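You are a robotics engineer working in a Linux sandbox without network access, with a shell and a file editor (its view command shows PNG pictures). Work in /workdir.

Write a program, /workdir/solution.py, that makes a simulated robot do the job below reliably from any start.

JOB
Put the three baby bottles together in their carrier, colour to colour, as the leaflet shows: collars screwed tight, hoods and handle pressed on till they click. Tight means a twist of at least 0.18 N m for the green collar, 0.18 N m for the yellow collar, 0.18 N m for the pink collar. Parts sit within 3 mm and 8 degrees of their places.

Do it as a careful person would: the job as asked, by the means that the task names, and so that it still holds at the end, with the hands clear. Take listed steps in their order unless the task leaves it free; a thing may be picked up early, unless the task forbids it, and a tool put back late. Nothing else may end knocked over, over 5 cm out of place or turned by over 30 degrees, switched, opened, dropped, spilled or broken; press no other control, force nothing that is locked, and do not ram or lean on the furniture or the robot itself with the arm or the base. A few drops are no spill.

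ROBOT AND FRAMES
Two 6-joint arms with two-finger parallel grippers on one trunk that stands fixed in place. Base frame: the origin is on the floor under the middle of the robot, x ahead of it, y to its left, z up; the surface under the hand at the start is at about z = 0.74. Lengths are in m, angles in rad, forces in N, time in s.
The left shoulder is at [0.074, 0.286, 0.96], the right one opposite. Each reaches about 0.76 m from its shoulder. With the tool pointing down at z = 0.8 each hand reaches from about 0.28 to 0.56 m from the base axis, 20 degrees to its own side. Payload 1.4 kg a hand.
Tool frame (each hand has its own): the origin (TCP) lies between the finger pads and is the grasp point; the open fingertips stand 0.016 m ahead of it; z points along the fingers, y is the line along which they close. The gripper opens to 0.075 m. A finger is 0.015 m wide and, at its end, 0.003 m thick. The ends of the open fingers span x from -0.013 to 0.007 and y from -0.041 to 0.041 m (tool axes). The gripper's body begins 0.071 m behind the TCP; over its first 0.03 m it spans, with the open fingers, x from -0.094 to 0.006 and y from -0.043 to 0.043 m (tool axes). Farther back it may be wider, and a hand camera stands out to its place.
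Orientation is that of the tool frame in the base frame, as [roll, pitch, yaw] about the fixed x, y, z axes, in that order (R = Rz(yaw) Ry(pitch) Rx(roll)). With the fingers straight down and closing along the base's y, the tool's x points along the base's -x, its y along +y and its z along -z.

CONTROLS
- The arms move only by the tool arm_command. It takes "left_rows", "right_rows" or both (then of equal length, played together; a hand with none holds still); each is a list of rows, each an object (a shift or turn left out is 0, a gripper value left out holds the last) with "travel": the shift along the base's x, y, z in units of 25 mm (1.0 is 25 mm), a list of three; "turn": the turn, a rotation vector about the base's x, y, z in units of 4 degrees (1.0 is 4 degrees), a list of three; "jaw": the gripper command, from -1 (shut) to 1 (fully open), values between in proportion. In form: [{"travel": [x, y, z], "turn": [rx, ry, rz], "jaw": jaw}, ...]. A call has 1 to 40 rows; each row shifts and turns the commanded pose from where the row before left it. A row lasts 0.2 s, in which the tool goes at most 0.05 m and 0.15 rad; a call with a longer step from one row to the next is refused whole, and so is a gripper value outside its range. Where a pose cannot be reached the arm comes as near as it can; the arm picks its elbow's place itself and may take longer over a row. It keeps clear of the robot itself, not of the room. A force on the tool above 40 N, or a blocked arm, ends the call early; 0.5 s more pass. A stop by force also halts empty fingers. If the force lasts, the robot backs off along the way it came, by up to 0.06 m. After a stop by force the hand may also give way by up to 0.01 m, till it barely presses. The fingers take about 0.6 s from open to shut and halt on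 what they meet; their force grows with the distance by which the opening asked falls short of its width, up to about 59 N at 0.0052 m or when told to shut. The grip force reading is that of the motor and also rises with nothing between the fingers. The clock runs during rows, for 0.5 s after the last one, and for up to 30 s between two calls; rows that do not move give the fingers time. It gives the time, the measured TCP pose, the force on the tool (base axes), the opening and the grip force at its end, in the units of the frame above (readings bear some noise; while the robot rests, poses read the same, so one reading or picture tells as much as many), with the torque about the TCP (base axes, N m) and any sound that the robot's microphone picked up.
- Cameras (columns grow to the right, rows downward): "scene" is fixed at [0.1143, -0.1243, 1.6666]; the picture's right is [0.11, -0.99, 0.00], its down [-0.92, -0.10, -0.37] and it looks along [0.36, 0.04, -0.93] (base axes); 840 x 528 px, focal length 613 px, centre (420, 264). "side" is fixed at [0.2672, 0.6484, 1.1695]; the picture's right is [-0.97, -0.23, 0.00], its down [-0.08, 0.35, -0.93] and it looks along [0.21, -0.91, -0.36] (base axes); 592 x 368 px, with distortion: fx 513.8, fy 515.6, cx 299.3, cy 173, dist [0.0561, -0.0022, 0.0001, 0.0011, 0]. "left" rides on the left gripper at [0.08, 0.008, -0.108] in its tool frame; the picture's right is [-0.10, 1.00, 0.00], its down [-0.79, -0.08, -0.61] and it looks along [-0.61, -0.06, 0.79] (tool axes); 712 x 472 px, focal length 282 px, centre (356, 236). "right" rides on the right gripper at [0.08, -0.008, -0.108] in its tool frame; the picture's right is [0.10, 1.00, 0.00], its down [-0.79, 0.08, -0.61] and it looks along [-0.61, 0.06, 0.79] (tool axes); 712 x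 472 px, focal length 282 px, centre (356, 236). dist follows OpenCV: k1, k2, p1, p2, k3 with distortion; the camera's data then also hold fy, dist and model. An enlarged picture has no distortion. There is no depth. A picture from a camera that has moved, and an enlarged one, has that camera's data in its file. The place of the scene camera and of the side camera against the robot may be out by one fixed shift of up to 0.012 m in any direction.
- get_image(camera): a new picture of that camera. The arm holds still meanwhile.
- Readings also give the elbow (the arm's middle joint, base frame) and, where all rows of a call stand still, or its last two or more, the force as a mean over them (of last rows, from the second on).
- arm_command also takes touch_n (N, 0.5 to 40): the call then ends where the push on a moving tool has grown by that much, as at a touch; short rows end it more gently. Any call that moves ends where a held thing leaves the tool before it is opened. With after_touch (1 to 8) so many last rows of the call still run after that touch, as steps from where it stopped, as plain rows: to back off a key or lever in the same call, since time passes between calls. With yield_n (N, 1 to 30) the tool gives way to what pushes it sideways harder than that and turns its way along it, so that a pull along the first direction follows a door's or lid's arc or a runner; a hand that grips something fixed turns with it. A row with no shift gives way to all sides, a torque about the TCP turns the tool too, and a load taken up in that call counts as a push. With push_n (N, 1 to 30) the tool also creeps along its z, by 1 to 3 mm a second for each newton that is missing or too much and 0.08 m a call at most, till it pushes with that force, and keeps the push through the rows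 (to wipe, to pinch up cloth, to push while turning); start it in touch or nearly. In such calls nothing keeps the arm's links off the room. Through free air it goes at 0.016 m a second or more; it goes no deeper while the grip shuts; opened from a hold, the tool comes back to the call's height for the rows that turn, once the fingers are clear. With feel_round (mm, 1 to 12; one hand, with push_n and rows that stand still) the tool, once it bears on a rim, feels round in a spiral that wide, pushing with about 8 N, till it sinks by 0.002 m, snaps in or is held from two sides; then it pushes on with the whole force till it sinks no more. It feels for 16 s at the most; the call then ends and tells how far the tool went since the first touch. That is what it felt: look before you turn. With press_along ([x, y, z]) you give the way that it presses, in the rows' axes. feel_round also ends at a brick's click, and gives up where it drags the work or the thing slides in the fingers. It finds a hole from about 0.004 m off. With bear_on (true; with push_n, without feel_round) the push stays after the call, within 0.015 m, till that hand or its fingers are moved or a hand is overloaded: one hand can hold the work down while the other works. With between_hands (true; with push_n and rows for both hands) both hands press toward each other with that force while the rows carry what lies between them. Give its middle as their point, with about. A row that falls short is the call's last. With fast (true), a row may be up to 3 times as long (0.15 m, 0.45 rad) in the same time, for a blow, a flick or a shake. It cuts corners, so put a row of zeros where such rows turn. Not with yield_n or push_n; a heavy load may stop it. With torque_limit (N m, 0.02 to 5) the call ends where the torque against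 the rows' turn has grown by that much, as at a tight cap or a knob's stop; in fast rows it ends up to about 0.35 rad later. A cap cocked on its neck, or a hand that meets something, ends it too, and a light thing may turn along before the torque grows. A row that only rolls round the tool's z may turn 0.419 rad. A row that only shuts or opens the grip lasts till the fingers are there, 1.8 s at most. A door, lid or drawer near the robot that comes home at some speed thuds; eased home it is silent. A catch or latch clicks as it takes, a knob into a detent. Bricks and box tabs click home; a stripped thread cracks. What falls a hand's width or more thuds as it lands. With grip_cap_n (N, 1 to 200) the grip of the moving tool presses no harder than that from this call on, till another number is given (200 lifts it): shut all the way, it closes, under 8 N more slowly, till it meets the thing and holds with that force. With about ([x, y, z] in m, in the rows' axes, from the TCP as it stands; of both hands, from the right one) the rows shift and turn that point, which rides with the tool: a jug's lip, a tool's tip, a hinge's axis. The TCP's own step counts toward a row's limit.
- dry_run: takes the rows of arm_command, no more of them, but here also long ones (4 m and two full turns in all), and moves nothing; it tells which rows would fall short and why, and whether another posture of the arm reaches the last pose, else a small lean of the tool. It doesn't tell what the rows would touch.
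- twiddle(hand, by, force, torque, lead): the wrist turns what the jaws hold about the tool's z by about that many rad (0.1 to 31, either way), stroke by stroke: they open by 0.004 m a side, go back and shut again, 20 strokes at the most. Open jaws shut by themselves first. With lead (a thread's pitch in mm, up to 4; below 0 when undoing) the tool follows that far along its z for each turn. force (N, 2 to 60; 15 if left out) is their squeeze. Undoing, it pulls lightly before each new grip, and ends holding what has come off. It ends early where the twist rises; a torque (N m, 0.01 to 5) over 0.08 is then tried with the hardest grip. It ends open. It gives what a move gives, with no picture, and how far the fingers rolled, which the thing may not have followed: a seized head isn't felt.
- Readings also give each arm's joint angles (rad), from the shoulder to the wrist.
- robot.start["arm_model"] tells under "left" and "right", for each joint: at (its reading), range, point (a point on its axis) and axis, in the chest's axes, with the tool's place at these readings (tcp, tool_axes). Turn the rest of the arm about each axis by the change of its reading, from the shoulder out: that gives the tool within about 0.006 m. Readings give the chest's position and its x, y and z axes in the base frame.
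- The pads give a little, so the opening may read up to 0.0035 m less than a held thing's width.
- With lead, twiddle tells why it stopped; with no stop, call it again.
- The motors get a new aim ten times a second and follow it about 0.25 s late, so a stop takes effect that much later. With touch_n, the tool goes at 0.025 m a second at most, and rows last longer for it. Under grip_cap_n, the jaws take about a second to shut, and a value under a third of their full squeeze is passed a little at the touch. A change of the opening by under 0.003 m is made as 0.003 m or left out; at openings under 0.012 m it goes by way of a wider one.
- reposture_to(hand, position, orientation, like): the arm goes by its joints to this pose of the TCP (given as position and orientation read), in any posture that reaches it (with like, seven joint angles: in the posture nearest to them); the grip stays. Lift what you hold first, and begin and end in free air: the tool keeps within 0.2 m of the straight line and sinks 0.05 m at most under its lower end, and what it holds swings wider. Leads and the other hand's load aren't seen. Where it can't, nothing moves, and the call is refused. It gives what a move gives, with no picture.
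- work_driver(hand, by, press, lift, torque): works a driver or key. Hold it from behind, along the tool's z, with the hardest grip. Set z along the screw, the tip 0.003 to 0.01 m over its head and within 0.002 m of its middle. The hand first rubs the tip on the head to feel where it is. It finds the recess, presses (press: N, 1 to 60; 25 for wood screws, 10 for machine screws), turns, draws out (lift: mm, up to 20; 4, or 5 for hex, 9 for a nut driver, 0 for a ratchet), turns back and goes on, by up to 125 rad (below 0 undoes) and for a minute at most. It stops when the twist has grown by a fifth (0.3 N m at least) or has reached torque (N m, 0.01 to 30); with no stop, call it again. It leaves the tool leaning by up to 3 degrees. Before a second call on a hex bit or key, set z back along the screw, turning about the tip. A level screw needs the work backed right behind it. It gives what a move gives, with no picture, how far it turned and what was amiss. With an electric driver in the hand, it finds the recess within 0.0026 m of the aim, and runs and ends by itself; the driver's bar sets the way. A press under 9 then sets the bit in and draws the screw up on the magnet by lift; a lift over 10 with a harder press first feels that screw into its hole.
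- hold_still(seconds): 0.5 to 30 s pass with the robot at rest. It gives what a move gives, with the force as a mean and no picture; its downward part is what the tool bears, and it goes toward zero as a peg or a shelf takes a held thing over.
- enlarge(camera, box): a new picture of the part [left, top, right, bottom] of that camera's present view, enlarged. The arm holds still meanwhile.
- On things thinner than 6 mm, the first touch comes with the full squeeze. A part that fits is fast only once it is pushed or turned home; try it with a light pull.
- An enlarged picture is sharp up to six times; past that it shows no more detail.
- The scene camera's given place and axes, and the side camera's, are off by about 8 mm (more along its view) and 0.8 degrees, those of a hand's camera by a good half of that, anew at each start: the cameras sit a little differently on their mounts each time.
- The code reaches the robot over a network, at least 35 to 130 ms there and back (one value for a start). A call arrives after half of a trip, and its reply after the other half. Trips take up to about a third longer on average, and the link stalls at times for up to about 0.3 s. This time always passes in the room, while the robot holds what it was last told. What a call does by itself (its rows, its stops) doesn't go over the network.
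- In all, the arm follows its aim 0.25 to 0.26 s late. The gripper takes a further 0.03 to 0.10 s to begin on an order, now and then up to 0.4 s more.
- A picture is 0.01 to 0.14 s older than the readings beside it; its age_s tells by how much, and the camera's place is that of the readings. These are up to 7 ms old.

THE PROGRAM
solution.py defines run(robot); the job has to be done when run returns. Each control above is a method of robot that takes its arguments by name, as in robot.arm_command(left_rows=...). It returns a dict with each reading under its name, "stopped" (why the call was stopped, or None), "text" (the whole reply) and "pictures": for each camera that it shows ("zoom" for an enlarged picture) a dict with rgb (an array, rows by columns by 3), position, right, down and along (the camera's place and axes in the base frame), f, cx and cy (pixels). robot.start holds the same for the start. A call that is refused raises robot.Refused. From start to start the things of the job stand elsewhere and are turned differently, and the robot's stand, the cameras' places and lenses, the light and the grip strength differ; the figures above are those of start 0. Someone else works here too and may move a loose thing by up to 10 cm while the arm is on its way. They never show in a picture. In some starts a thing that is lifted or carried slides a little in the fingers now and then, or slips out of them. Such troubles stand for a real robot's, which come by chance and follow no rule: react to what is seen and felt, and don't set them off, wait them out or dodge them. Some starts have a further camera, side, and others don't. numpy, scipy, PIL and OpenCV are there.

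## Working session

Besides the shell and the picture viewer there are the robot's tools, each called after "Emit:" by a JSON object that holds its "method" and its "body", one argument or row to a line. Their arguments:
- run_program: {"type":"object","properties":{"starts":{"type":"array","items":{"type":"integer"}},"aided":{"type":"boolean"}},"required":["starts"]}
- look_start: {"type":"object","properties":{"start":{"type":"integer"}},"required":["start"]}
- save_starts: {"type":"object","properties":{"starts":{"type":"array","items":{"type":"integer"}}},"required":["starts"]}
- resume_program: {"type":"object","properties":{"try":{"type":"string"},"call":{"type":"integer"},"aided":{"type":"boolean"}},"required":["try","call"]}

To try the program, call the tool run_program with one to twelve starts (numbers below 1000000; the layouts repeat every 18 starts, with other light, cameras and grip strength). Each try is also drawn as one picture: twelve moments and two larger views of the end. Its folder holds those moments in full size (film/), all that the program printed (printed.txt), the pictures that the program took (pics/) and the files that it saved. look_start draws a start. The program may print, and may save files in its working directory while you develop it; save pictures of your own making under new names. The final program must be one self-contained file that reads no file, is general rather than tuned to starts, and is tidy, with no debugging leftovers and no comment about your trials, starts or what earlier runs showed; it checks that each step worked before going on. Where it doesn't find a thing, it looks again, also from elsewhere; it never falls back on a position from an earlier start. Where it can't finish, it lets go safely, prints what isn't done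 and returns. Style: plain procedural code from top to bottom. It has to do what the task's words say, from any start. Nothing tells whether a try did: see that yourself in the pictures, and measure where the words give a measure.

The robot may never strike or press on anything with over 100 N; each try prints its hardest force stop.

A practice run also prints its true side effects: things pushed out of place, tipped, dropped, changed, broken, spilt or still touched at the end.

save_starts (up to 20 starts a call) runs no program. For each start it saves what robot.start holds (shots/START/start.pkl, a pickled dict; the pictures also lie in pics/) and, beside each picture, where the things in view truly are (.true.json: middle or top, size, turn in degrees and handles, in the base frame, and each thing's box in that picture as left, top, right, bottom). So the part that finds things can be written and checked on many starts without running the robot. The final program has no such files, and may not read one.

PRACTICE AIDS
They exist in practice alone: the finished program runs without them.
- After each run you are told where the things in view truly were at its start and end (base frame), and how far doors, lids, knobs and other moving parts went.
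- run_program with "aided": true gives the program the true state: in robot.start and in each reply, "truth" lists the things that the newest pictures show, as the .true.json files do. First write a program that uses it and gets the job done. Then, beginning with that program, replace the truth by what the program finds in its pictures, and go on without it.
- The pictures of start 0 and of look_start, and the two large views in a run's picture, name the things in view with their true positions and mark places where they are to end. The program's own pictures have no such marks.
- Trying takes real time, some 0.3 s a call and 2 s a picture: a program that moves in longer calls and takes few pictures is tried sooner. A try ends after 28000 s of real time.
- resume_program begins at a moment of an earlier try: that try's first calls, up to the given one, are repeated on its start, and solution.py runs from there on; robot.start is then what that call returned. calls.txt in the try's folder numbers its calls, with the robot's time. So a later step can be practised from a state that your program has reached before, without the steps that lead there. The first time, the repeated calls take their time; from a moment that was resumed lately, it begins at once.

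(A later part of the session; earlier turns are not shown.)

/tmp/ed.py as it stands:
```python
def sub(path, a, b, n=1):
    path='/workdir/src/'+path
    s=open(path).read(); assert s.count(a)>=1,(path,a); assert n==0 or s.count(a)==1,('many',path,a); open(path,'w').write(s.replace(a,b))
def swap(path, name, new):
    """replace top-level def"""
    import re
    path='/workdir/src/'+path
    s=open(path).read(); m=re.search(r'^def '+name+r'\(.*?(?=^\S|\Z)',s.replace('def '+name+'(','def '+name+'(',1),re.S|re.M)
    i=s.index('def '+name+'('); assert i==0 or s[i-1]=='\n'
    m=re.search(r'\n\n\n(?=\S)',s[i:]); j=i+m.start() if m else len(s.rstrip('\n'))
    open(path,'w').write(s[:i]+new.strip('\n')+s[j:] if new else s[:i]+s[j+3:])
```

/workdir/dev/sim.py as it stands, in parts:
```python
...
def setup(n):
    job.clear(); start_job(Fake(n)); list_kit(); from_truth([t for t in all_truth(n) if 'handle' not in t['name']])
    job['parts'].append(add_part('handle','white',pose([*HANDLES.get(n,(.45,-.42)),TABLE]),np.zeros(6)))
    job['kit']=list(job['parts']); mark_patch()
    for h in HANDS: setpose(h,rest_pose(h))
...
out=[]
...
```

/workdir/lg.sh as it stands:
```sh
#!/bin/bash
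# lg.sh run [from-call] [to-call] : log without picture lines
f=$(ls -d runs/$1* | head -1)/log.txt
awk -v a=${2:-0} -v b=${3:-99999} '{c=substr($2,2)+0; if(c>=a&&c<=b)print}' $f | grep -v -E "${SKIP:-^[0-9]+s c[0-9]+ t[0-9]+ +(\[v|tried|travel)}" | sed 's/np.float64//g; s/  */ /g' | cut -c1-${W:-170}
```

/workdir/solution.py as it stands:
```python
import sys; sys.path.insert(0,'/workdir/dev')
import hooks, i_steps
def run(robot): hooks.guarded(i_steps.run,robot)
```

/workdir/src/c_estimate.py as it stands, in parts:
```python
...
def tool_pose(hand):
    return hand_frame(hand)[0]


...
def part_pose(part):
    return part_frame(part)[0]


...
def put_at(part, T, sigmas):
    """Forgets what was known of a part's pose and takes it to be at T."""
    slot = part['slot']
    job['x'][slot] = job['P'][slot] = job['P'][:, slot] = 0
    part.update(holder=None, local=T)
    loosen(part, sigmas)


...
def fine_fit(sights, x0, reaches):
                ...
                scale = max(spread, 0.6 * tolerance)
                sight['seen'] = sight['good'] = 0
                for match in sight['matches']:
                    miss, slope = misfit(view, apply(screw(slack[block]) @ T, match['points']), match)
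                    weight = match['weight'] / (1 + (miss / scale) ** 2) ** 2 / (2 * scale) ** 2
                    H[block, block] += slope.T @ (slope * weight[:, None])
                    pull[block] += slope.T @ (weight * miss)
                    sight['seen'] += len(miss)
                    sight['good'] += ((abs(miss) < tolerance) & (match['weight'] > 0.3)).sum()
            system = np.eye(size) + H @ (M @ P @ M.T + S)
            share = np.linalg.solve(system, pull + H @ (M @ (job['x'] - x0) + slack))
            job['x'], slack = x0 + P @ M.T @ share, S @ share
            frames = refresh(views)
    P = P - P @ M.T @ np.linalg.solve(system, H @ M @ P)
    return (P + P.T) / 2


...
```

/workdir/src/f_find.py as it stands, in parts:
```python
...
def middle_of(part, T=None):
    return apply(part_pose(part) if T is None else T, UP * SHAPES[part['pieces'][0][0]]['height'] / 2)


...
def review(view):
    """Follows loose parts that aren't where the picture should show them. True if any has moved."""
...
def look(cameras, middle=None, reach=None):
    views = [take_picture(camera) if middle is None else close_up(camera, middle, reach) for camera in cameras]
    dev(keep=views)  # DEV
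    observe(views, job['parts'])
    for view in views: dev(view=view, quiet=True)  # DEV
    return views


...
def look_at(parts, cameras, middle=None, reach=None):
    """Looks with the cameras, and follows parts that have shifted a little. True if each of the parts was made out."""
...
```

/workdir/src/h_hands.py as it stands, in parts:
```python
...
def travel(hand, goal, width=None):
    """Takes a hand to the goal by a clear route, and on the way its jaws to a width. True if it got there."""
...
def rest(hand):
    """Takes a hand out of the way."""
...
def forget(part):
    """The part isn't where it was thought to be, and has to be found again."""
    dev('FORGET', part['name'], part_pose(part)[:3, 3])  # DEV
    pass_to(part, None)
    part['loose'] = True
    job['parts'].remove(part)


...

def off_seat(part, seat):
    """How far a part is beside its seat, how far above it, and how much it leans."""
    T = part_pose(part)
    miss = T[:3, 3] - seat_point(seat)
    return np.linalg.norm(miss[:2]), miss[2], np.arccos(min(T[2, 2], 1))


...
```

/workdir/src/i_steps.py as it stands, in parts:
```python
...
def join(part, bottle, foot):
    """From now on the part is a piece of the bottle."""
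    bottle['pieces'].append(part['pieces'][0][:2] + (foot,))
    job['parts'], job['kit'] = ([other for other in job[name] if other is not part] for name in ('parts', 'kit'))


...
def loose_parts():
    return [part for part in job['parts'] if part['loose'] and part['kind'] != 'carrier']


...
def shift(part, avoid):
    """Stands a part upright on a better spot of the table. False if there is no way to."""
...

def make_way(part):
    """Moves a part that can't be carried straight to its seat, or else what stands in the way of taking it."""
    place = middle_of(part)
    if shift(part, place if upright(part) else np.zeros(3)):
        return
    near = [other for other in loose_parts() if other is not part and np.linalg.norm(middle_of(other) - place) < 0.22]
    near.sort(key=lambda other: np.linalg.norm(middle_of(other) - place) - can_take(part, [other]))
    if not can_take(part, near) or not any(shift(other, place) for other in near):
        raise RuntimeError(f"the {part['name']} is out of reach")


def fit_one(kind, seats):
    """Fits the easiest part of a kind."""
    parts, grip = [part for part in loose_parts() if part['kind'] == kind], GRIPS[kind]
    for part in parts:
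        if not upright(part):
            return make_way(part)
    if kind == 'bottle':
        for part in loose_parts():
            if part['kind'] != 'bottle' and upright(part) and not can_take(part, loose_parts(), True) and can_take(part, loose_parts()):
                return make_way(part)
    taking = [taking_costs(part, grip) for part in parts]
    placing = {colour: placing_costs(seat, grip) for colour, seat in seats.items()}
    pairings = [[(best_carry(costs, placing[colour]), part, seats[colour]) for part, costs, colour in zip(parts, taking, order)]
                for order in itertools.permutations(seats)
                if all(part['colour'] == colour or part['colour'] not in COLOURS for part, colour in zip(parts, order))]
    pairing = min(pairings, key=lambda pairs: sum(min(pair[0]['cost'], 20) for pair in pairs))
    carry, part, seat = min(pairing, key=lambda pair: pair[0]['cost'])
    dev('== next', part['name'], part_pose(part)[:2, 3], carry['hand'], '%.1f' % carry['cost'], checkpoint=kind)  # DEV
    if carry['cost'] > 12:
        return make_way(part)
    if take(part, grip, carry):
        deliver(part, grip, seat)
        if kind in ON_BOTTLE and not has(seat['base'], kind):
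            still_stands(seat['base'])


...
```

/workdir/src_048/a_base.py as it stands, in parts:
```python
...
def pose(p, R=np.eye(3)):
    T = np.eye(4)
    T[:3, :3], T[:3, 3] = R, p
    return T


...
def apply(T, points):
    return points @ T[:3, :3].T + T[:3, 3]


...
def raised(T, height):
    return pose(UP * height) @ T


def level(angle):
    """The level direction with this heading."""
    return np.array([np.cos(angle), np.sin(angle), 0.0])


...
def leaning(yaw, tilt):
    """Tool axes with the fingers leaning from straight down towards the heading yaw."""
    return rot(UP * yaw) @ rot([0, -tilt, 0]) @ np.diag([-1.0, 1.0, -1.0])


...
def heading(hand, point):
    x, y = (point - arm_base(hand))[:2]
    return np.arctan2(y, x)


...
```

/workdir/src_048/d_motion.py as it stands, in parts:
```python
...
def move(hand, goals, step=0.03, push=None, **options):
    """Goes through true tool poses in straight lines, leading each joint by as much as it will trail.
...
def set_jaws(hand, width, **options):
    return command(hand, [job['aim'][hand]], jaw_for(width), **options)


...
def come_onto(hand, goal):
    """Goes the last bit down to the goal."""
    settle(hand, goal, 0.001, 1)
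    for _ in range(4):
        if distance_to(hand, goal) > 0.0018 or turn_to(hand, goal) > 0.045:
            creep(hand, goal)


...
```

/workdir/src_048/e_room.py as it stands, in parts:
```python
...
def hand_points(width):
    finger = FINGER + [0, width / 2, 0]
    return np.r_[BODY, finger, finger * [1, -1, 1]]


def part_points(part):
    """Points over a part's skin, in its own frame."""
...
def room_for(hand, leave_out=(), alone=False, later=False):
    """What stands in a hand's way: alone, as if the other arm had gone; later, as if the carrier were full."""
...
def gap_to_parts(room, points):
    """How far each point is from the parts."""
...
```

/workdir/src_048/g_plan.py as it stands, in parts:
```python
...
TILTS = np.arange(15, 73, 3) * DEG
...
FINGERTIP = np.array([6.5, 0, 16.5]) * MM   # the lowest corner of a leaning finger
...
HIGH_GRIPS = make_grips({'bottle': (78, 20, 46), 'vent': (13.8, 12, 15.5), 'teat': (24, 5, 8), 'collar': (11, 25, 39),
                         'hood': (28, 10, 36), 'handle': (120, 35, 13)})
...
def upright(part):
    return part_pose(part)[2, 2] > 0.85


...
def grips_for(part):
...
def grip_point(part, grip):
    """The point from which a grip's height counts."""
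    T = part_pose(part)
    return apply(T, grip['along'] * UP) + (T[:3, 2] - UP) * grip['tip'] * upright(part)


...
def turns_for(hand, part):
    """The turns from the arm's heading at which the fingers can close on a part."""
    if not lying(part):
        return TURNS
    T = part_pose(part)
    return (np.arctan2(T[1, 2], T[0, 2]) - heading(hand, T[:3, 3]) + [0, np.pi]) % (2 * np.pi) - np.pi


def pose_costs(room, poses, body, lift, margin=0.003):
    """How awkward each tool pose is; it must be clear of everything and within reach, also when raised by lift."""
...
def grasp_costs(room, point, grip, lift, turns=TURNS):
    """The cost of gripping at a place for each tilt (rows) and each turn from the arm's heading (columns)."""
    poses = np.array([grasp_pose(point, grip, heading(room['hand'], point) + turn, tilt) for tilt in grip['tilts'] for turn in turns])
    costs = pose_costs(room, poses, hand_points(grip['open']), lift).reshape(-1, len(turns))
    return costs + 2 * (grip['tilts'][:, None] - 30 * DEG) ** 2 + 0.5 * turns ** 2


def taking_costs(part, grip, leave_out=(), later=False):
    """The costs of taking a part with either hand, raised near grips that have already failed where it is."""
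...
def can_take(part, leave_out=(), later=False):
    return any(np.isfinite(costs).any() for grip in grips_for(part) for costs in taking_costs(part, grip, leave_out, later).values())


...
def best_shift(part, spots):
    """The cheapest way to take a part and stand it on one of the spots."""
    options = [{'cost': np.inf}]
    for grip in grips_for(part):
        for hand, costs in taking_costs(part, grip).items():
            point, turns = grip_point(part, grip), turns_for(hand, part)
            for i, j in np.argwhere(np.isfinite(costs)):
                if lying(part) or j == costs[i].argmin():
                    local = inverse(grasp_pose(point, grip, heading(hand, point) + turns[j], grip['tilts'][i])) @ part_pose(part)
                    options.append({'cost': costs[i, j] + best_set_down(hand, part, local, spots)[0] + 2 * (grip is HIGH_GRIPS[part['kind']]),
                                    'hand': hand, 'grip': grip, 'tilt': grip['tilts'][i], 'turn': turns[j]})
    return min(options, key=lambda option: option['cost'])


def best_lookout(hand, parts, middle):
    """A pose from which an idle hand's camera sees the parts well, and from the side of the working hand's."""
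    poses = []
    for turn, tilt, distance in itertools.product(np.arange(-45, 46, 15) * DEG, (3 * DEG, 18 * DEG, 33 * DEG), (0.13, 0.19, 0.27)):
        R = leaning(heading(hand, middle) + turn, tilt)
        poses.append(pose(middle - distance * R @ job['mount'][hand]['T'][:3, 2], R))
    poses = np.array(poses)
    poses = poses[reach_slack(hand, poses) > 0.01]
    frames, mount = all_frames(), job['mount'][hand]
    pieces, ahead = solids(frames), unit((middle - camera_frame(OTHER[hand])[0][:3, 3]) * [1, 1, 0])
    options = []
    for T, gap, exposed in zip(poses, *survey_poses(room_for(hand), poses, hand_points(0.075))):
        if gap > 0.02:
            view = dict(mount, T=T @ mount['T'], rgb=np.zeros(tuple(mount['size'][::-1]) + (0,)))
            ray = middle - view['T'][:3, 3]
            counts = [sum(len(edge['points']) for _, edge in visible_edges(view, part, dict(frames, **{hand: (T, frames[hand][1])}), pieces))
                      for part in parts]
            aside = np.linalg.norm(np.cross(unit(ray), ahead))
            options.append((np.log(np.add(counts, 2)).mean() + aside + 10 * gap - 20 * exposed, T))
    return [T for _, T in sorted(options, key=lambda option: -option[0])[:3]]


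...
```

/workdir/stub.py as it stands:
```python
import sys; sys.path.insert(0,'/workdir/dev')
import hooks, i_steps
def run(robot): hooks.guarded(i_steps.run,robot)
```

```bash
cd /workdir; cat > /tmp/e4.py <<'EOF'
import sys; sys.path.insert(0,'/tmp')
from ed import *
sub('c_estimate.py','''                    sight['good'] += ((abs(miss) < tolerance) & (match['weight'] > 0.3)).sum()
''','''                    edges, tinted = (((abs(miss) < tolerance) & (match['weight'] > least)).sum() for least in (0.3, 0.38))
                    sight['good'] += min(edges, 2 * tinted)
''')
EOF
python3 /tmp/e4.py; grep -n "LOST\|NOT HELD\|MOVED\|leaves\|left the\|slip" runs/04[0-7]*/log.txt | cut -c1-170; cat dev/t_far2.py; cat dev/sim.py
```

```text
runs/040_start36/log.txt:443:508s c364 t499 MOVED amber teat [ 0.627 -0.13   0.74 ] [ 0.622 -0.088  0.74 ] [v108 right ]
runs/040_start36/log.txt:448:510s c366 t501 MOVED amber teat [ 0.622 -0.088  0.74 ] [ 0.619 -0.066  0.74 ] [v110 right bo0.00/9]
runs/040_start39/log.txt:868:1508s c761 t1254 NOT HELD yellow collar 0.0437 20.20 0.41
runs/040_start40/log.txt:245:321s c199 t280 MOVED blue vent [ 0.324 -0.195  0.74 ] [ 0.256 -0.149  0.74 ] [v60 right ]
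runs/040_start44/log.txt:530:680s c450 t643 REPLY stopped in row 4 (right hand): the held thing left the tool; the commanded pose is now the measured one None []
runs/040_start44/log.txt:533:681s c451 t645 LOST pink bottle [ 0.508 -0.073  0.789]
runs/040_start44/log.txt:537:689s c459 t654 MOVED pink hood [ 0.621 -0.025  0.74 ] [ 0.638 -0.031  0.74 ] [v140 scene ]
runs/043_start36/log.txt:115:111s c99 t117 MOVED white carrier [ 0.539 -0.101  0.74 ] [ 0.53  -0.103  0.74 ] [v21 scene ]
runs/043_start36/log.txt:160:168s c145 t178 MOVED white carrier [ 0.529 -0.103  0.74 ] [ 0.517 -0.106  0.74 ] [v35 scene ]
runs/043_start36/log.txt:208:229s c191 t238 MOVED white carrier [ 0.515 -0.106  0.74 ] [ 0.506 -0.108  0.74 ] [v51 scene ]
runs/043_start40/log.txt:88:89s c74 t91 MOVED white carrier [ 0.485 -0.005  0.74 ] [ 0.475 -0.     0.74 ] [v20 scene ]
runs/043_start40/log.txt:173:175s c144 t182 MOVED white carrier [ 0.476 -0.     0.74 ] [0.463 0.005 0.74 ] [v41 scene ]
runs/043_start45/log.txt:91:89s c81 t95 MOVED white carrier [ 0.576 -0.038  0.74 ] [ 0.568 -0.041  0.74 ] [v19 scene ]
runs/043_start45/log.txt:150:160s c135 t172 MOVED white carrier [ 0.566 -0.039  0.74 ] [ 0.559 -0.042  0.74 ] [v35 scene ]
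runs/043_start45/log.txt:221:240s c199 t260 MOVED white carrier [ 0.558 -0.042  0.74 ] [ 0.547 -0.036  0.74 ] [v53 scene ]
runs/047_start42/log.txt:283:361s c234 t348 NOT HELD amber teat 0.0289 10.30 0.97
runs/047_start46/log.txt:382:455s c305 t434 NOT HELD amber teat 0.0000 33.30 0.97
runs/047_start46/log.txt:1671:3684s c1505 t2453 MOVED yellow hood [ 0.706 -0.127  0.74 ] [ 0.703 -0.124  0.74 ] [v547 right bo0.95/159 bo0.08/182 bo0.15/171 ca0.52/323 ha
runs/047_start46/log.txt:1688:3760s c1526 t2500 MOVED yellow hood [ 0.703 -0.124  0.74 ] [ 0.706 -0.127  0.74 ] [v553 scene bo0.23/150 bo0.08/195 bo0.11/138 ho0.03/92 ca0
runs/047_start46/log.txt:1702:3834s c1549 t2547 MOVED yellow hood [ 0.706 -0.127  0.74 ] [ 0.7   -0.124  0.74 ] [v558 right bo0.86/111 bo0.07/71 bo0.25/165 ca0.68/281 ho0
runs/047_start46/log.txt:1710:3864s c1561 t2569 MOVED yellow hood [ 0.699 -0.125  0.74 ] [ 0.703 -0.124  0.74 ] [v561 right bo0.91/158 bo0.06/160 bo0.13/172 ha0.95/308 ca
runs/047_start46/log.txt:1733:3900s c1578 t2605 MOVED yellow hood [ 0.703 -0.124  0.74 ] [ 0.706 -0.127  0.74 ] [v565 scene bo0.23/150 bo0.08/195 bo0.09/138 ho0.03/92 ca0
runs/047_start46/log.txt:1751:3960s c1604 t2659 MOVED yellow hood [ 0.706 -0.127  0.74 ] [ 0.699 -0.125  0.74 ] [v572 right bo0.87/111 bo0.06/69 bo0.26/164 ca0.68/277 ho0
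runs/047_start46/log.txt:1759:3990s c1616 t2681 MOVED yellow hood [ 0.699 -0.125  0.74 ] [ 0.703 -0.124  0.74 ] [v575 right bo0.93/158 bo0.05/146 bo0.12/172 ha0.95/306 ca
runs/047_start46/log.txt:1771:4030s c1633 t2718 MOVED yellow hood [ 0.703 -0.124  0.74 ] [ 0.706 -0.127  0.74 ] [v579 scene bo0.23/150 bo0.08/195 bo0.10/138 ho0.03/92 ca0
runs/047_start46/log.txt:1790:4106s c1668 t2787 MOVED yellow hood [ 0.706 -0.127  0.74 ] [ 0.702 -0.124  0.74 ] [v586 right bo0.87/158 bo0.04/163 bo0.09/171 ha0.95/310 ca
runs/047_start46/log.txt:1813:4142s c1685 t2823 MOVED yellow hood [ 0.702 -0.125  0.74 ] [ 0.706 -0.127  0.74 ] [v590 scene bo0.19/150 bo0.09/195 bo0.10/138 ho0.03/92 ca0
runs/047_start46/log.txt:1837:4225s c1723 t2900 MOVED yellow hood [ 0.706 -0.127  0.74 ] [ 0.703 -0.124  0.74 ] [v599 right bo0.94/162 bo0.05/148 bo0.13/170 ha0.95/304 ca
runs/047_start46/log.txt:1849:4261s c1740 t2933 MOVED yellow hood [ 0.703 -0.124  0.74 ] [ 0.706 -0.127  0.74 ] [v603 scene bo0.23/149 bo0.09/195 bo0.11/138 ho0.03/92 ca0
runs/047_start46/log.txt:1863:4308s c1763 t2973 MOVED yellow hood [ 0.705 -0.128  0.74 ] [ 0.699 -0.125  0.74 ] [v608 right bo0.85/112 bo0.07/74 bo0.24/164 ca0.65/284 ho0
runs/047_start46/log.txt:1871:4332s c1775 t2993 MOVED yellow hood [ 0.698 -0.125  0.74 ] [ 0.703 -0.124  0.74 ] [v611 right bo0.95/160 bo0.05/164 bo0.11/170 ha0.95/306 ca
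runs/047_start48/log.txt:193:248s c149 t209 MOVED blue vent [0.366 0.11  0.74 ] [0.432 0.09  0.74 ] [v52 right ]
runs/047_start48/log.txt:397:473s c317 t437 NOT HELD amber teat 0.0304 4.40 0.96
runs/047_start49/log.txt:517:601s c410 t589 NOT HELD amber teat 0.0298 5.50 0.90
runs/047_start49/log.txt:521:610s c417 t598 MOVED green collar [0.417 0.071 0.74 ] [ 0.421 -0.006  0.74 ] [v127 scene ]
runs/047_start49/log.txt:774:1184s c665 t998 NOT HELD amber teat 0.0000 29.10 0.94
runs/047_start49/log.txt:1034:2054s c929 t1429 MOVED white carrier [0.578 0.058 0.74 ] [0.602 0.07  0.74 ] [v320 scene bo0.19/170 bo0.12/158]
from sim import *
for n in range(18):
    L=all_truth(n); o=[]
    for t in L:
        r=min(np.linalg.norm(np.array(t['centre'][:2])-arm_base(h)[:2]) for h in HANDS)
        if r>.64: o.append(f"{t['name'].split()[-1]} {t['centre'][:2]} r{r:.3f}")
    if o: print(n,o)
for tip in (2.5,6,9.5,13.5,25,35):
    out=[]
    for tilt in range(39,70,3):
        T=lambda r: grasp_pose(np.array([.06+r,.3,TABLE]),{'tip':tip*MM},0,tilt*DEG)
        rs=[r for r in np.arange(.6,.78,.001) if posture('left',T(r))['slack']>0]
        out.append(f"{tilt}:{rs[-1]:.3f}/{(apply(T(.6),BODY)[:,2].min()-TABLE)*1e3:.0f}")
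    print(tip,' '.join(out))
from lay import *
HANDLES={0:(.58,-.24),1:(.67,-.37),2:(.59,-.15),3:(.68,-.18),4:(.37,-.17),5:(.47,-.08),6:(.37,-.35),7:(.36,-.2),9:(.52,-.31),10:(.41,-.22),12:(.28,-.16),13:(.62,-.27),14:(.527,-.202),15:(.32,-.36),16:(.43,-.31)}
class Fake:
    Refused=KeyError
    def __init__(s,n): s.start=pickle.load(open(f'/workdir/shots/{n}/start.pkl','rb'))
    def get_image(s,camera): return s.start
def setpose(h,T,w=None):
    job['reply']=dict(job['reply']); job['reply'][h+'_position']=T[:3,3]; job['reply'][h+'_orientation']=Rotation.from_matrix(T[:3,:3]).as_euler('xyz')
    if w is not None: job['reply'][h+'_width']=w
def all_truth(n):
    import glob
    L=layout(n)
    for m in range(500,520):
        if m%18==n: L+=layout(m)
    for f in glob.glob('/workdir/runs/03[34]_start*/survey.pkl'):
        if int(f.split('start')[1].split('/')[0])%18==n: L+=pickle.load(open(f,'rb'))[1]
    out=[]
    for t in L:
        if not any(t['name']==u['name'] and np.hypot(*np.subtract(t['centre'],u['centre'])[:2])<.01 for u in out): out.append(t)
    return out
def setup(n):
    job.clear(); start_job(Fake(n)); list_kit(); from_truth([t for t in all_truth(n) if 'handle' not in t['name']])
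    job['parts'].append(add_part('handle','white',pose([*HANDLES.get(n,(.45,-.42)),TABLE]),np.zeros(6)))
    job['kit']=list(job['parts']); mark_patch()
    for h in HANDS: setpose(h,rest_pose(h))
import i_steps as S
def fake():
    def take(p,g,c): p['c']=c; p['g']=g; return True
    def deliver(p,g,seat):
        c=p['c']; out.append(f"{p['kind'][:2]}:{c['hand'][0]}{c['tilt']/DEG:.0f}/{c['cost']:.1f}")
        if p['kind'] in('bottle','handle'): put_at(p,pose(seat_point(seat)),np.zeros(6)); p['loose']=False
        else: join(p,seat['base'],seat['at'])
    def set_down(p,g,spots):
        c=p['c']; h=c['hand']; pt=grip_point(p,g); local=inverse(grasp_pose(pt,g,heading(h,pt)+c['turn'],c['tilt']))@part_pose(p)
        cost,T,spot=best_set_down(h,p,local,spots)
        out.append(f"SHIFT({p['name']} {pt[:2].round(2)} {h[0]}{c['tilt']/DEG:.0f} tip{g['tip']*1e3:.0f} c{c['cost']:.1f} ->{spot[:2].round(2)} lean{np.degrees(np.arccos(min(1,(T@local)[2,2]))):.0f})"); put_at(p,pose(spot),np.zeros(6))
    def tighten(b):
        c=split(b); s=longest_stroke(c,b); join(c,b,UP*.1015); job['tight'].add(b['colour']); out.append(f"tw{s['span']/DEG:.0f}" if np.isfinite(s['cost']) else 'NOSTROKE')
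    S.take,S.deliver,S.set_down,S.tighten=take,deliver,set_down,tighten
out=[]
if __name__=='__main__':
  fake()
  for n in (map(int,sys.argv[1:]) if sys.argv[1:] else range(18)):
    setup(n); out.clear(); t0=time.time()
    try:
        for _ in range(30):
            if not S.advance(): break
    except Exception as e: out.append(repr(e))
    print(f"L{n}",' '.join(o for o in out if not(o[2]==':' and float(o.split('/')[1])<4) and o!='tw90'),'%.0fs'%(time.time()-t0),flush=True)
```

```bash
cd /workdir; W=220 SKIP='tried|travel' ./lg.sh 047_start42 225 236; echo; W=220 SKIP='tried|travel' ./lg.sh 047_start49 400 412; echo;  W=220 SKIP='tried|travel' ./lg.sh 047_start46 296 306; echo; W=220 SKIP='tried|travel' ./lg.sh 047_start49 655 666
```

```text
352s c225 t332 == next amber teat [0.551 0.042] right 1.4 <teat c225>
357s c228 t340 [v79 right ]
358s c230 t342 [v80 right te0.97/199 bo0.95/19 ca0.99/111]
360s c233 t345 at amber teat right tilt 36 turn 0 miss [-0.5 -0.3 2.9] 0.97
361s c234 t348 BALK amber teat right 0.97 None
361s c234 t348 NOT HELD amber teat 0.0289 10.30 0.97
362s c236 t350 FORGET amber teat [0.551 0.042 0.74 ]

591s c400 t573 [v124 right te0.99/127 bo0.89/129 bo0.76/175]
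591s c400 t573 sits amber teat 0.5 0.4 0.2 0.99 TRUE [0.596, 0.132] z0.861 y-152.0 t0
592s c401 t576 == next amber teat [0.336 0.232] right 4.4 <teat c401>
597s c404 t582 [v125 right ]
598s c406 t584 [v126 right te0.90/199]
600s c409 t587 at amber teat right tilt 48 turn 30 miss [0.4 0.1 4. ] 0.90
601s c410 t589 BALK amber teat right 0.90 None
601s c410 t589 NOT HELD amber teat 0.0298 5.50 0.90
603s c412 t592 FORGET amber teat [0.336 0.232 0.74 ]

445s c296 t417 == next amber teat [0.435 0.188] right 1.7 <teat c296>
450s c299 t425 [v99 right ]
452s c301 t427 [v100 right te1.00/41 te0.97/197 te0.90/88]
453s c304 t430 at amber teat right tilt 42 turn -10 miss [-0. 0.9 4.6] 0.97
455s c305 t434 BALK amber teat right 0.97 None
455s c305 t434 NOT HELD amber teat 0.0000 33.30 0.97

1165s c656 t985 [v206 left ]
1166s c657 t985 closely yellow collar True [0.421 0.078 0.74 ] [-0.009 0.002 1. ] [v207 left ho0.97/67 ho1.00/14 ca0.82/11 co0.98/42 co0.94/309] TRUE [0.422, 0.073] z0.74 y-149.0 t0
1166s c657 t985 == next amber teat [0.598 0.059] left 2.8 <teat c657>
1169s c659 t989 [v208 left ]
1172s c661 t991 [v209 left bo0.73/201 bo0.81/173 bo0.86/388 ca0.93/61 te0.94/197]
1174s c664 t995 at amber teat left tilt 42 turn 0 miss [-0.4 -0.8 3.1] 0.94
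1184s c665 t998 BALK amber teat left 0.94 None
1184s c665 t998 NOT HELD amber teat 0.0000 29.10 0.94
```

```bash
cd /workdir/dev; python3 - <<'EOF'
from sim import *
setup(2)
for p in job['parts']:
    T=part_pose(p); print(p['name'],T[:3,3].round(3), round(np.degrees(np.arctan2(T[1,0],T[0,0]))))
v=[p for p in job['parts'] if p['kind']=='vent' and part_pose(p)[0,3]>.7][0]
print('no carrier',can_take(v,[the('carrier')]),'nothing',can_take(v,job['parts']))
for g in grips_for(v):
    c=taking_costs(v,g,job['parts'])
    for h in c: print(g['tip'],h,[(int(TILTS[i]/DEG+.5),round(c[h][i].min(),1)) for i in range(len(TILTS)) if np.isfinite(c[h][i].min())])
EOF
ls /workdir/shots/2/pics /workdir/runs/046_start2 | head -20
```

```text
white carrier [ 0.58 -0.01  0.74] -90
green bottle [0.61 0.19 0.74] 0
blue vent [0.72 0.01 0.74] 0
amber teat [0.49 0.22 0.74] 0
yellow bottle [0.38 0.2  0.74] 0
blue vent [0.44 0.07 0.74] 0
amber teat [0.52 0.15 0.74] 0
pink bottle [0.69 0.08 0.74] 0
blue vent [ 0.34 -0.12  0.74] 0
amber teat [ 0.43 -0.05  0.74] 0
green collar [ 0.39 -0.25  0.74] 0
green hood [ 0.68 -0.16  0.74] 0
yellow collar [0.37 0.05 0.74] 0
yellow hood [ 0.51 -0.25  0.74] 0
pink collar [ 0.45 -0.18  0.74] 0
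pink hood [ 0.33 -0.32  0.74] 0
white handle [ 0.59 -0.15  0.74] 0
no carrier False nothing False
0.006 left []
0.006 right []
0.013800000000000002 left []
0.013800000000000002 right []
/workdir/runs/046_start2:
pics

/workdir/shots/2/pics:
000_left.json
000_left.png
000_left.true.json
000_right.json
000_right.png
000_right.true.json
000_scene.json
000_scene.png
000_scene.true.json
000_side.json
000_side.png
000_side.true.json
```

```bash
cd /workdir/dev; cat > t_map.py <<'EOF'
from sim import *
setup(2)
v=[p for p in job['parts'] if p['kind']=='vent' and part_pose(p)[0,3]>.7][0]
others=[p for p in job['parts'] if p['kind']!='carrier']
ys=np.arange(.16,-.161,-.02)
print('      '+' '.join('%5.2f'%y for y in ys))
for x in np.arange(.75,.645,-.01):
    row=[]
    for y in ys:
        put_at(v,pose([x,y,TABLE]),np.zeros(6))
        c=[min(k.min() for k in taking_costs(v,g,others).values()) for g in grips_for(v)]
        row.append('%5.1f'%c[0] if np.isfinite(c[0]) else 'h%4.1f'%c[1] if np.isfinite(c[1]) else '    .')
    print('%.3f '%x+' '.join(row))
EOF
python3 t_map.py; grep -n "camera" /workdir/src/e_room.py
```

```text
       0.16  0.14  0.12  0.10  0.08  0.06  0.04  0.02  0.00 -0.02 -0.04 -0.06 -0.08 -0.10 -0.12 -0.14 -0.16
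0.750     .     .     .     .     .     .     .     .     .     .     .     .     .     .     .     .     .
0.740 h 9.9 h 9.2     .     .     .     .     .     .     .     .     .     .     .     .     . h 6.9 h 7.5
0.730   9.6   8.9 h 6.6 h 6.4     .     .     .     .     .     .     .     .     . h 7.0 h 4.4   6.1   6.7
0.720   8.2   6.9   6.2   6.1 h 4.9     .     .     .     .     .     .     . h 3.7   6.3   3.5   3.9   4.8
0.710   6.8   5.5   5.0   4.0   4.3 h 3.0 h10.4     .     .     .     . h 4.9   3.3   2.8   2.4   2.6   3.3
0.700   5.5   4.2   3.6   2.9   2.5   2.6 h 4.7     .     .     . h 7.1   4.5   2.0   1.9   1.5   1.7   2.3
0.690   4.3   3.2   2.5   1.9   1.6   1.9   7.1 h 5.3     .     .   7.5   2.2   1.5   1.3   1.1   1.2   1.7
0.680   3.1   2.3   1.7   1.4   1.3   1.6   2.0   5.4 h 9.1   5.2   2.3   1.7   1.3   1.1   1.0   1.0   1.3
0.670   2.2   1.6   1.3   1.2   1.2   1.4   1.8   2.0   4.1   2.0   1.9   1.5   1.2   1.1   1.0   1.0   1.1
0.660   1.6   1.2   1.1   1.2   1.3   1.4   1.5   2.0   2.0   2.1   1.8   1.5   1.3   1.2   1.1   1.1   1.1
0.650   1.2   1.3   1.4   1.5   2.3   2.7   2.9   3.3   3.2   3.0   3.0   2.7   2.3   2.3   1.4   1.3   1.3
27:                       skin(block((-12, 72), (-12, 12), (-116, -132)), 20 * MM),    # camera's stalk
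28:                       skin(block((70, 106), (-23, 23), (-101, -137)), 16 * MM)])   # camera
```

View /workdir/shots/2/pics/000_scene.png

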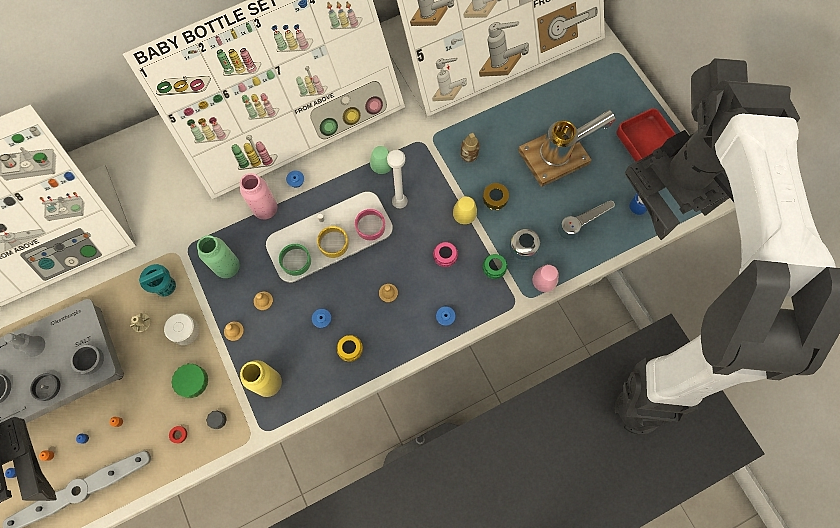

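```bash
cd /workdir; cat > /tmp/e5.py <<'EOF'
import sys; sys.path.insert(0,'/tmp')
from ed import *
sub('g_plan.py','''def best_lookout(''','''def sweep_poses(part, hand, side, turn, tilt, length):
    """Tool poses in which the flat side of the shut fingers pushes a part sideways over the table."""
    middle, points = middle_of(part), apply(part_pose(part), part_points(part))
    yaw = heading(hand, middle) + turn
    R = leaning(yaw, tilt) @ rot(UP * side * 90 * DEG)
    tip = np.r_[middle[:2], TABLE + 0.005] + 0.007 * level(yaw) + ((points - middle) @ R[:, 0]).min() * R[:, 0]
    return np.array([pose(tip + step * R[:, 0] - R @ FINGERTIP, R) for step in np.arange(-0.012, length + MM, 0.012)])


def best_sweep(part, leave_out=()):
    """How best to push a part that no hand can take to where one can: (cost, what sweep_poses takes), or None."""
    rooms = {hand: room_for(hand, [part, *leave_out], True) for hand in HANDS}
    grip, points, options = grips_for(part)[0], apply(part_pose(part), part_points(part)), []
    for hand, side, turn, length in itertools.product(HANDS, (-1, 1), np.arange(-20, 21, 10) * DEG, (0.036, 0.06, 0.084)):
        ways = {tilt: sweep_poses(part, hand, side, turn, tilt, length) for tilt in TILTS[7:]}
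        cost, tilt = min((pose_costs(rooms[hand], poses, hand_points(0), 0.03).max(), tilt) for tilt, poses in ways.items())
        shifts = ways[tilt][1:, :3, 3] - ways[tilt][1, :3, 3]
        if np.isfinite(cost) and gap_to_parts(rooms[hand], points + shifts[1:, None]).min() > 0.004:
            cost += min(grasp_costs(rooms[taker], grip_point(part, grip) + shifts[-1], grip, 0.04, turns_for(taker, part)).min() for taker in HANDS)
            options.append((cost + 10 * length, (hand, side, turn, tilt, length)))
    return min((option for option in options if np.isfinite(option[0])), default=None)


def can_sweep(part, leave_out=()):
    return best_sweep(part, leave_out) is not None


def best_lookout(''')
sub('h_hands.py','''def off_seat(''','''def sweep(part):
    """Pushes a part that no hand can take to where one can. False if there is no way to."""
    best = best_sweep(part)
    dev('SWEEP', part['name'], best, checkpoint='sweep')  # DEV
    if best:
        hand = best[1][0]
        rest(OTHER[hand])
        set_jaws(hand, 0, grip_cap_n=15)
        if travel(hand, raised(sweep_poses(part, *best[1])[0], 0.03)) and not review(*look([hand])):
            look_at([part], [hand], middle_of(part), 0.06)
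            poses = sweep_poses(part, *best[1])
            move(hand, [raised(poses[0], 0.006)], 0.01)
            come_onto(hand, poses[0])
            dev('sweep from', (tool_pose(hand) - poses[0])[:3, 3] * 1e3, part['fit'])  # DEV
            move(hand, poses[1:], 0.006)
            dev('sweep to', (tool_pose(hand) - poses[-1])[:3, 3] * 1e3, job['reply'][hand + '_ft_force'])  # DEV
            move(hand, [poses[-2], raised(poses[-2], 0.03)], 0.01)
            part['guesses'] = [pose((poses[-1] - poses[1])[:3, 3]) @ part_pose(part)]
            forget(part)
        rest(hand)
    return best is not None


def off_seat(''')
swap('i_steps.py','make_way','''
def make_way(part):
    """Moves a part that can't be carried straight to its seat, or else what stands in the way of moving it."""
    place = middle_of(part)
    near = [other for other in loose_parts() if other is not part and np.linalg.norm(middle_of(other) - place) < 0.22]
    can_move = can_take if can_take(part, near) else can_sweep
    if shift(part, place if upright(part) else np.zeros(3)) or can_move is can_sweep and sweep(part):
        return
    near.sort(key=lambda other: np.linalg.norm(middle_of(other) - place) - can_move(part, [other]))
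    if not can_move(part, near) or not any(shift(other, place) for other in near):
        raise RuntimeError(f"the {part['name']} is out of reach")
''')
sub('i_steps.py','''            if part['kind'] != 'bottle' and upright(part) and not can_take(part, loose_parts(), True) and can_take(part, loose_parts()):
                return make_way(part)
''','''            behind = part['kind'] != 'bottle' and upright(part) and not can_take(part, loose_parts(), True)
            if behind and (can_take(part, loose_parts()) or can_sweep(part, loose_parts())):
                return make_way(part)
''')
s=open('/workdir/dev/sim.py').read()
s=s.replace("    S.take,S.deliver","""    def sweep(p):
        b=best_sweep(p); out.append(f"SWEEP({p['name']} {b})")
        if b: P=sweep_poses(p,*b[1]); put_at(p,pose((P[-1]-P[1])[:3,3])@part_pose(p),np.zeros(6)); out.append(str(part_pose(p)[:3,3])+'   ')
        return b is not None
    S.sweep=sweep
    S.take,S.deliver""")
open('/workdir/dev/sim.py','w').write(s)
EOF
python3 /tmp/e5.py; cd dev; time python3 sim.py 2
```

```text
L2 SWEEP(blue vent None) SHIFT(pink bottle [0.69 0.08] l51 tip62 c4.2 ->[0.46 0.  ] lean0) SWEEP(blue vent None) SHIFT(green hood [ 0.68 -0.16] r45 tip3 c17.4 ->[ 0.4 -0.1] lean0) SWEEP(blue vent None) SHIFT(white handle [ 0.59 -0.15] r36 tip160 c2.4 ->[ 0.38 -0.02] lean0) SWEEP(blue vent (np.float64(6.795587571997128), ('right', 1, np.float64(-0.17453292519943295), np.float64(0.9424777960769379), 0.06))) [0.7  0.06 0.74]    SHIFT(blue vent [0.7  0.06] l51 tip14 c13.8 ->[0.46 0.06] lean0) SHIFT(amber teat [ 0.43 -0.05] l15 tip24 c12.6 ->[0.46 0.06] lean0) tw60 ho:r33/5.0 89s
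real	1m29.158s
user	1m29.113s
sys	0m0.492s
```

```bash
cd /workdir; cat > /tmp/e6.py <<'EOF'
import sys; sys.path.insert(0,'/tmp')
from ed import *
swap('i_steps.py','make_way','''
def make_way(part):
    """Moves a part that can't be carried straight to its seat, or else what stands in the way of moving it."""
    place = middle_of(part)
    distances = [(np.linalg.norm(middle_of(other) - place), other) for other in loose_parts() if other is not part]
    near = blocking = [other for distance, other in sorted(distances, key=lambda pair: pair[0]) if distance < 0.22]
    can_move = can_take if can_take(part, near) else can_sweep
    if shift(part, place if upright(part) else np.zeros(3)) or can_move is can_sweep and sweep(part):
        return
    for other in near[::-1]:
        fewer = [each for each in blocking if each is not other]
        blocking = fewer if can_move(part, fewer) else blocking
    if not can_move(part, near) or not any(shift(other, place) for other in blocking or near):
        raise RuntimeError(f"the {part['name']} is out of reach")
''')
sub('g_plan.py',"+ 2 * (grip is HIGH_GRIPS","+ 4 * (grip is HIGH_GRIPS")
EOF
python3 /tmp/e6.py; cd dev; export OMP_NUM_THREADS=1 OPENBLAS_NUM_THREADS=1; python3 sim.py 2 & python3 sim.py 0 3 8 9; wait
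```

```text
L0 SHIFT(white handle [ 0.58 -0.24] r33 tip160 c2.5 ->[ 0.3  -0.06] lean0) 13s
L3 ve:l42/4.6 co:r45/4.7 tw80 SHIFT(green hood [ 0.74 -0.08] r57 tip28 c15.3 ->[0.46 0.  ] lean0) ha:r63/5.8 8s
L8 SHIFT(pink hood [ 0.62 -0.04] r48 tip28 c13.8 ->[0.38 0.08] lean0) 10s
L9 SHIFT(amber teat [0.57 0.12] r45 tip7 c10.8 ->[0.4  0.02] lean0) SHIFT(blue vent [0.69 0.01] l51 tip14 c19.0 ->[ 0.38 -0.04] lean0) 14s
L2 SWEEP(blue vent None) SHIFT(pink bottle [0.69 0.08] l51 tip62 c4.2 ->[0.46 0.  ] lean0) SWEEP(blue vent None) SHIFT(green hood [ 0.68 -0.16] r45 tip3 c17.4 ->[ 0.4 -0.1] lean0) SWEEP(blue vent None) SHIFT(white handle [ 0.59 -0.15] r36 tip160 c2.4 ->[ 0.38 -0.02] lean0) SWEEP(blue vent (np.float64(6.795587571997128), ('right', 1, np.float64(-0.17453292519943295), np.float64(0.9424777960769379), 0.06))) [0.7  0.06 0.74]    SHIFT(blue vent [0.7  0.06] l51 tip14 c15.8 ->[0.46 0.06] lean0) SHIFT(amber teat [ 0.43 -0.05] l15 tip24 c14.6 ->[0.46 0.06] lean0) tw60 ho:r33/5.0 91s
```

```bash
cd /workdir; cp stub.py solution.py; rm -rf src_049; cp -r src src_049; rm -rf runs/0[0-3]*; python3 -c "
import sys; sys.path.insert(0,'src'); import i_steps"; python3 -m pyflakes src/*.py 2>/dev/null | grep -v "may be undefined\|unable to detect" | head
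```

```text
(no output)
```

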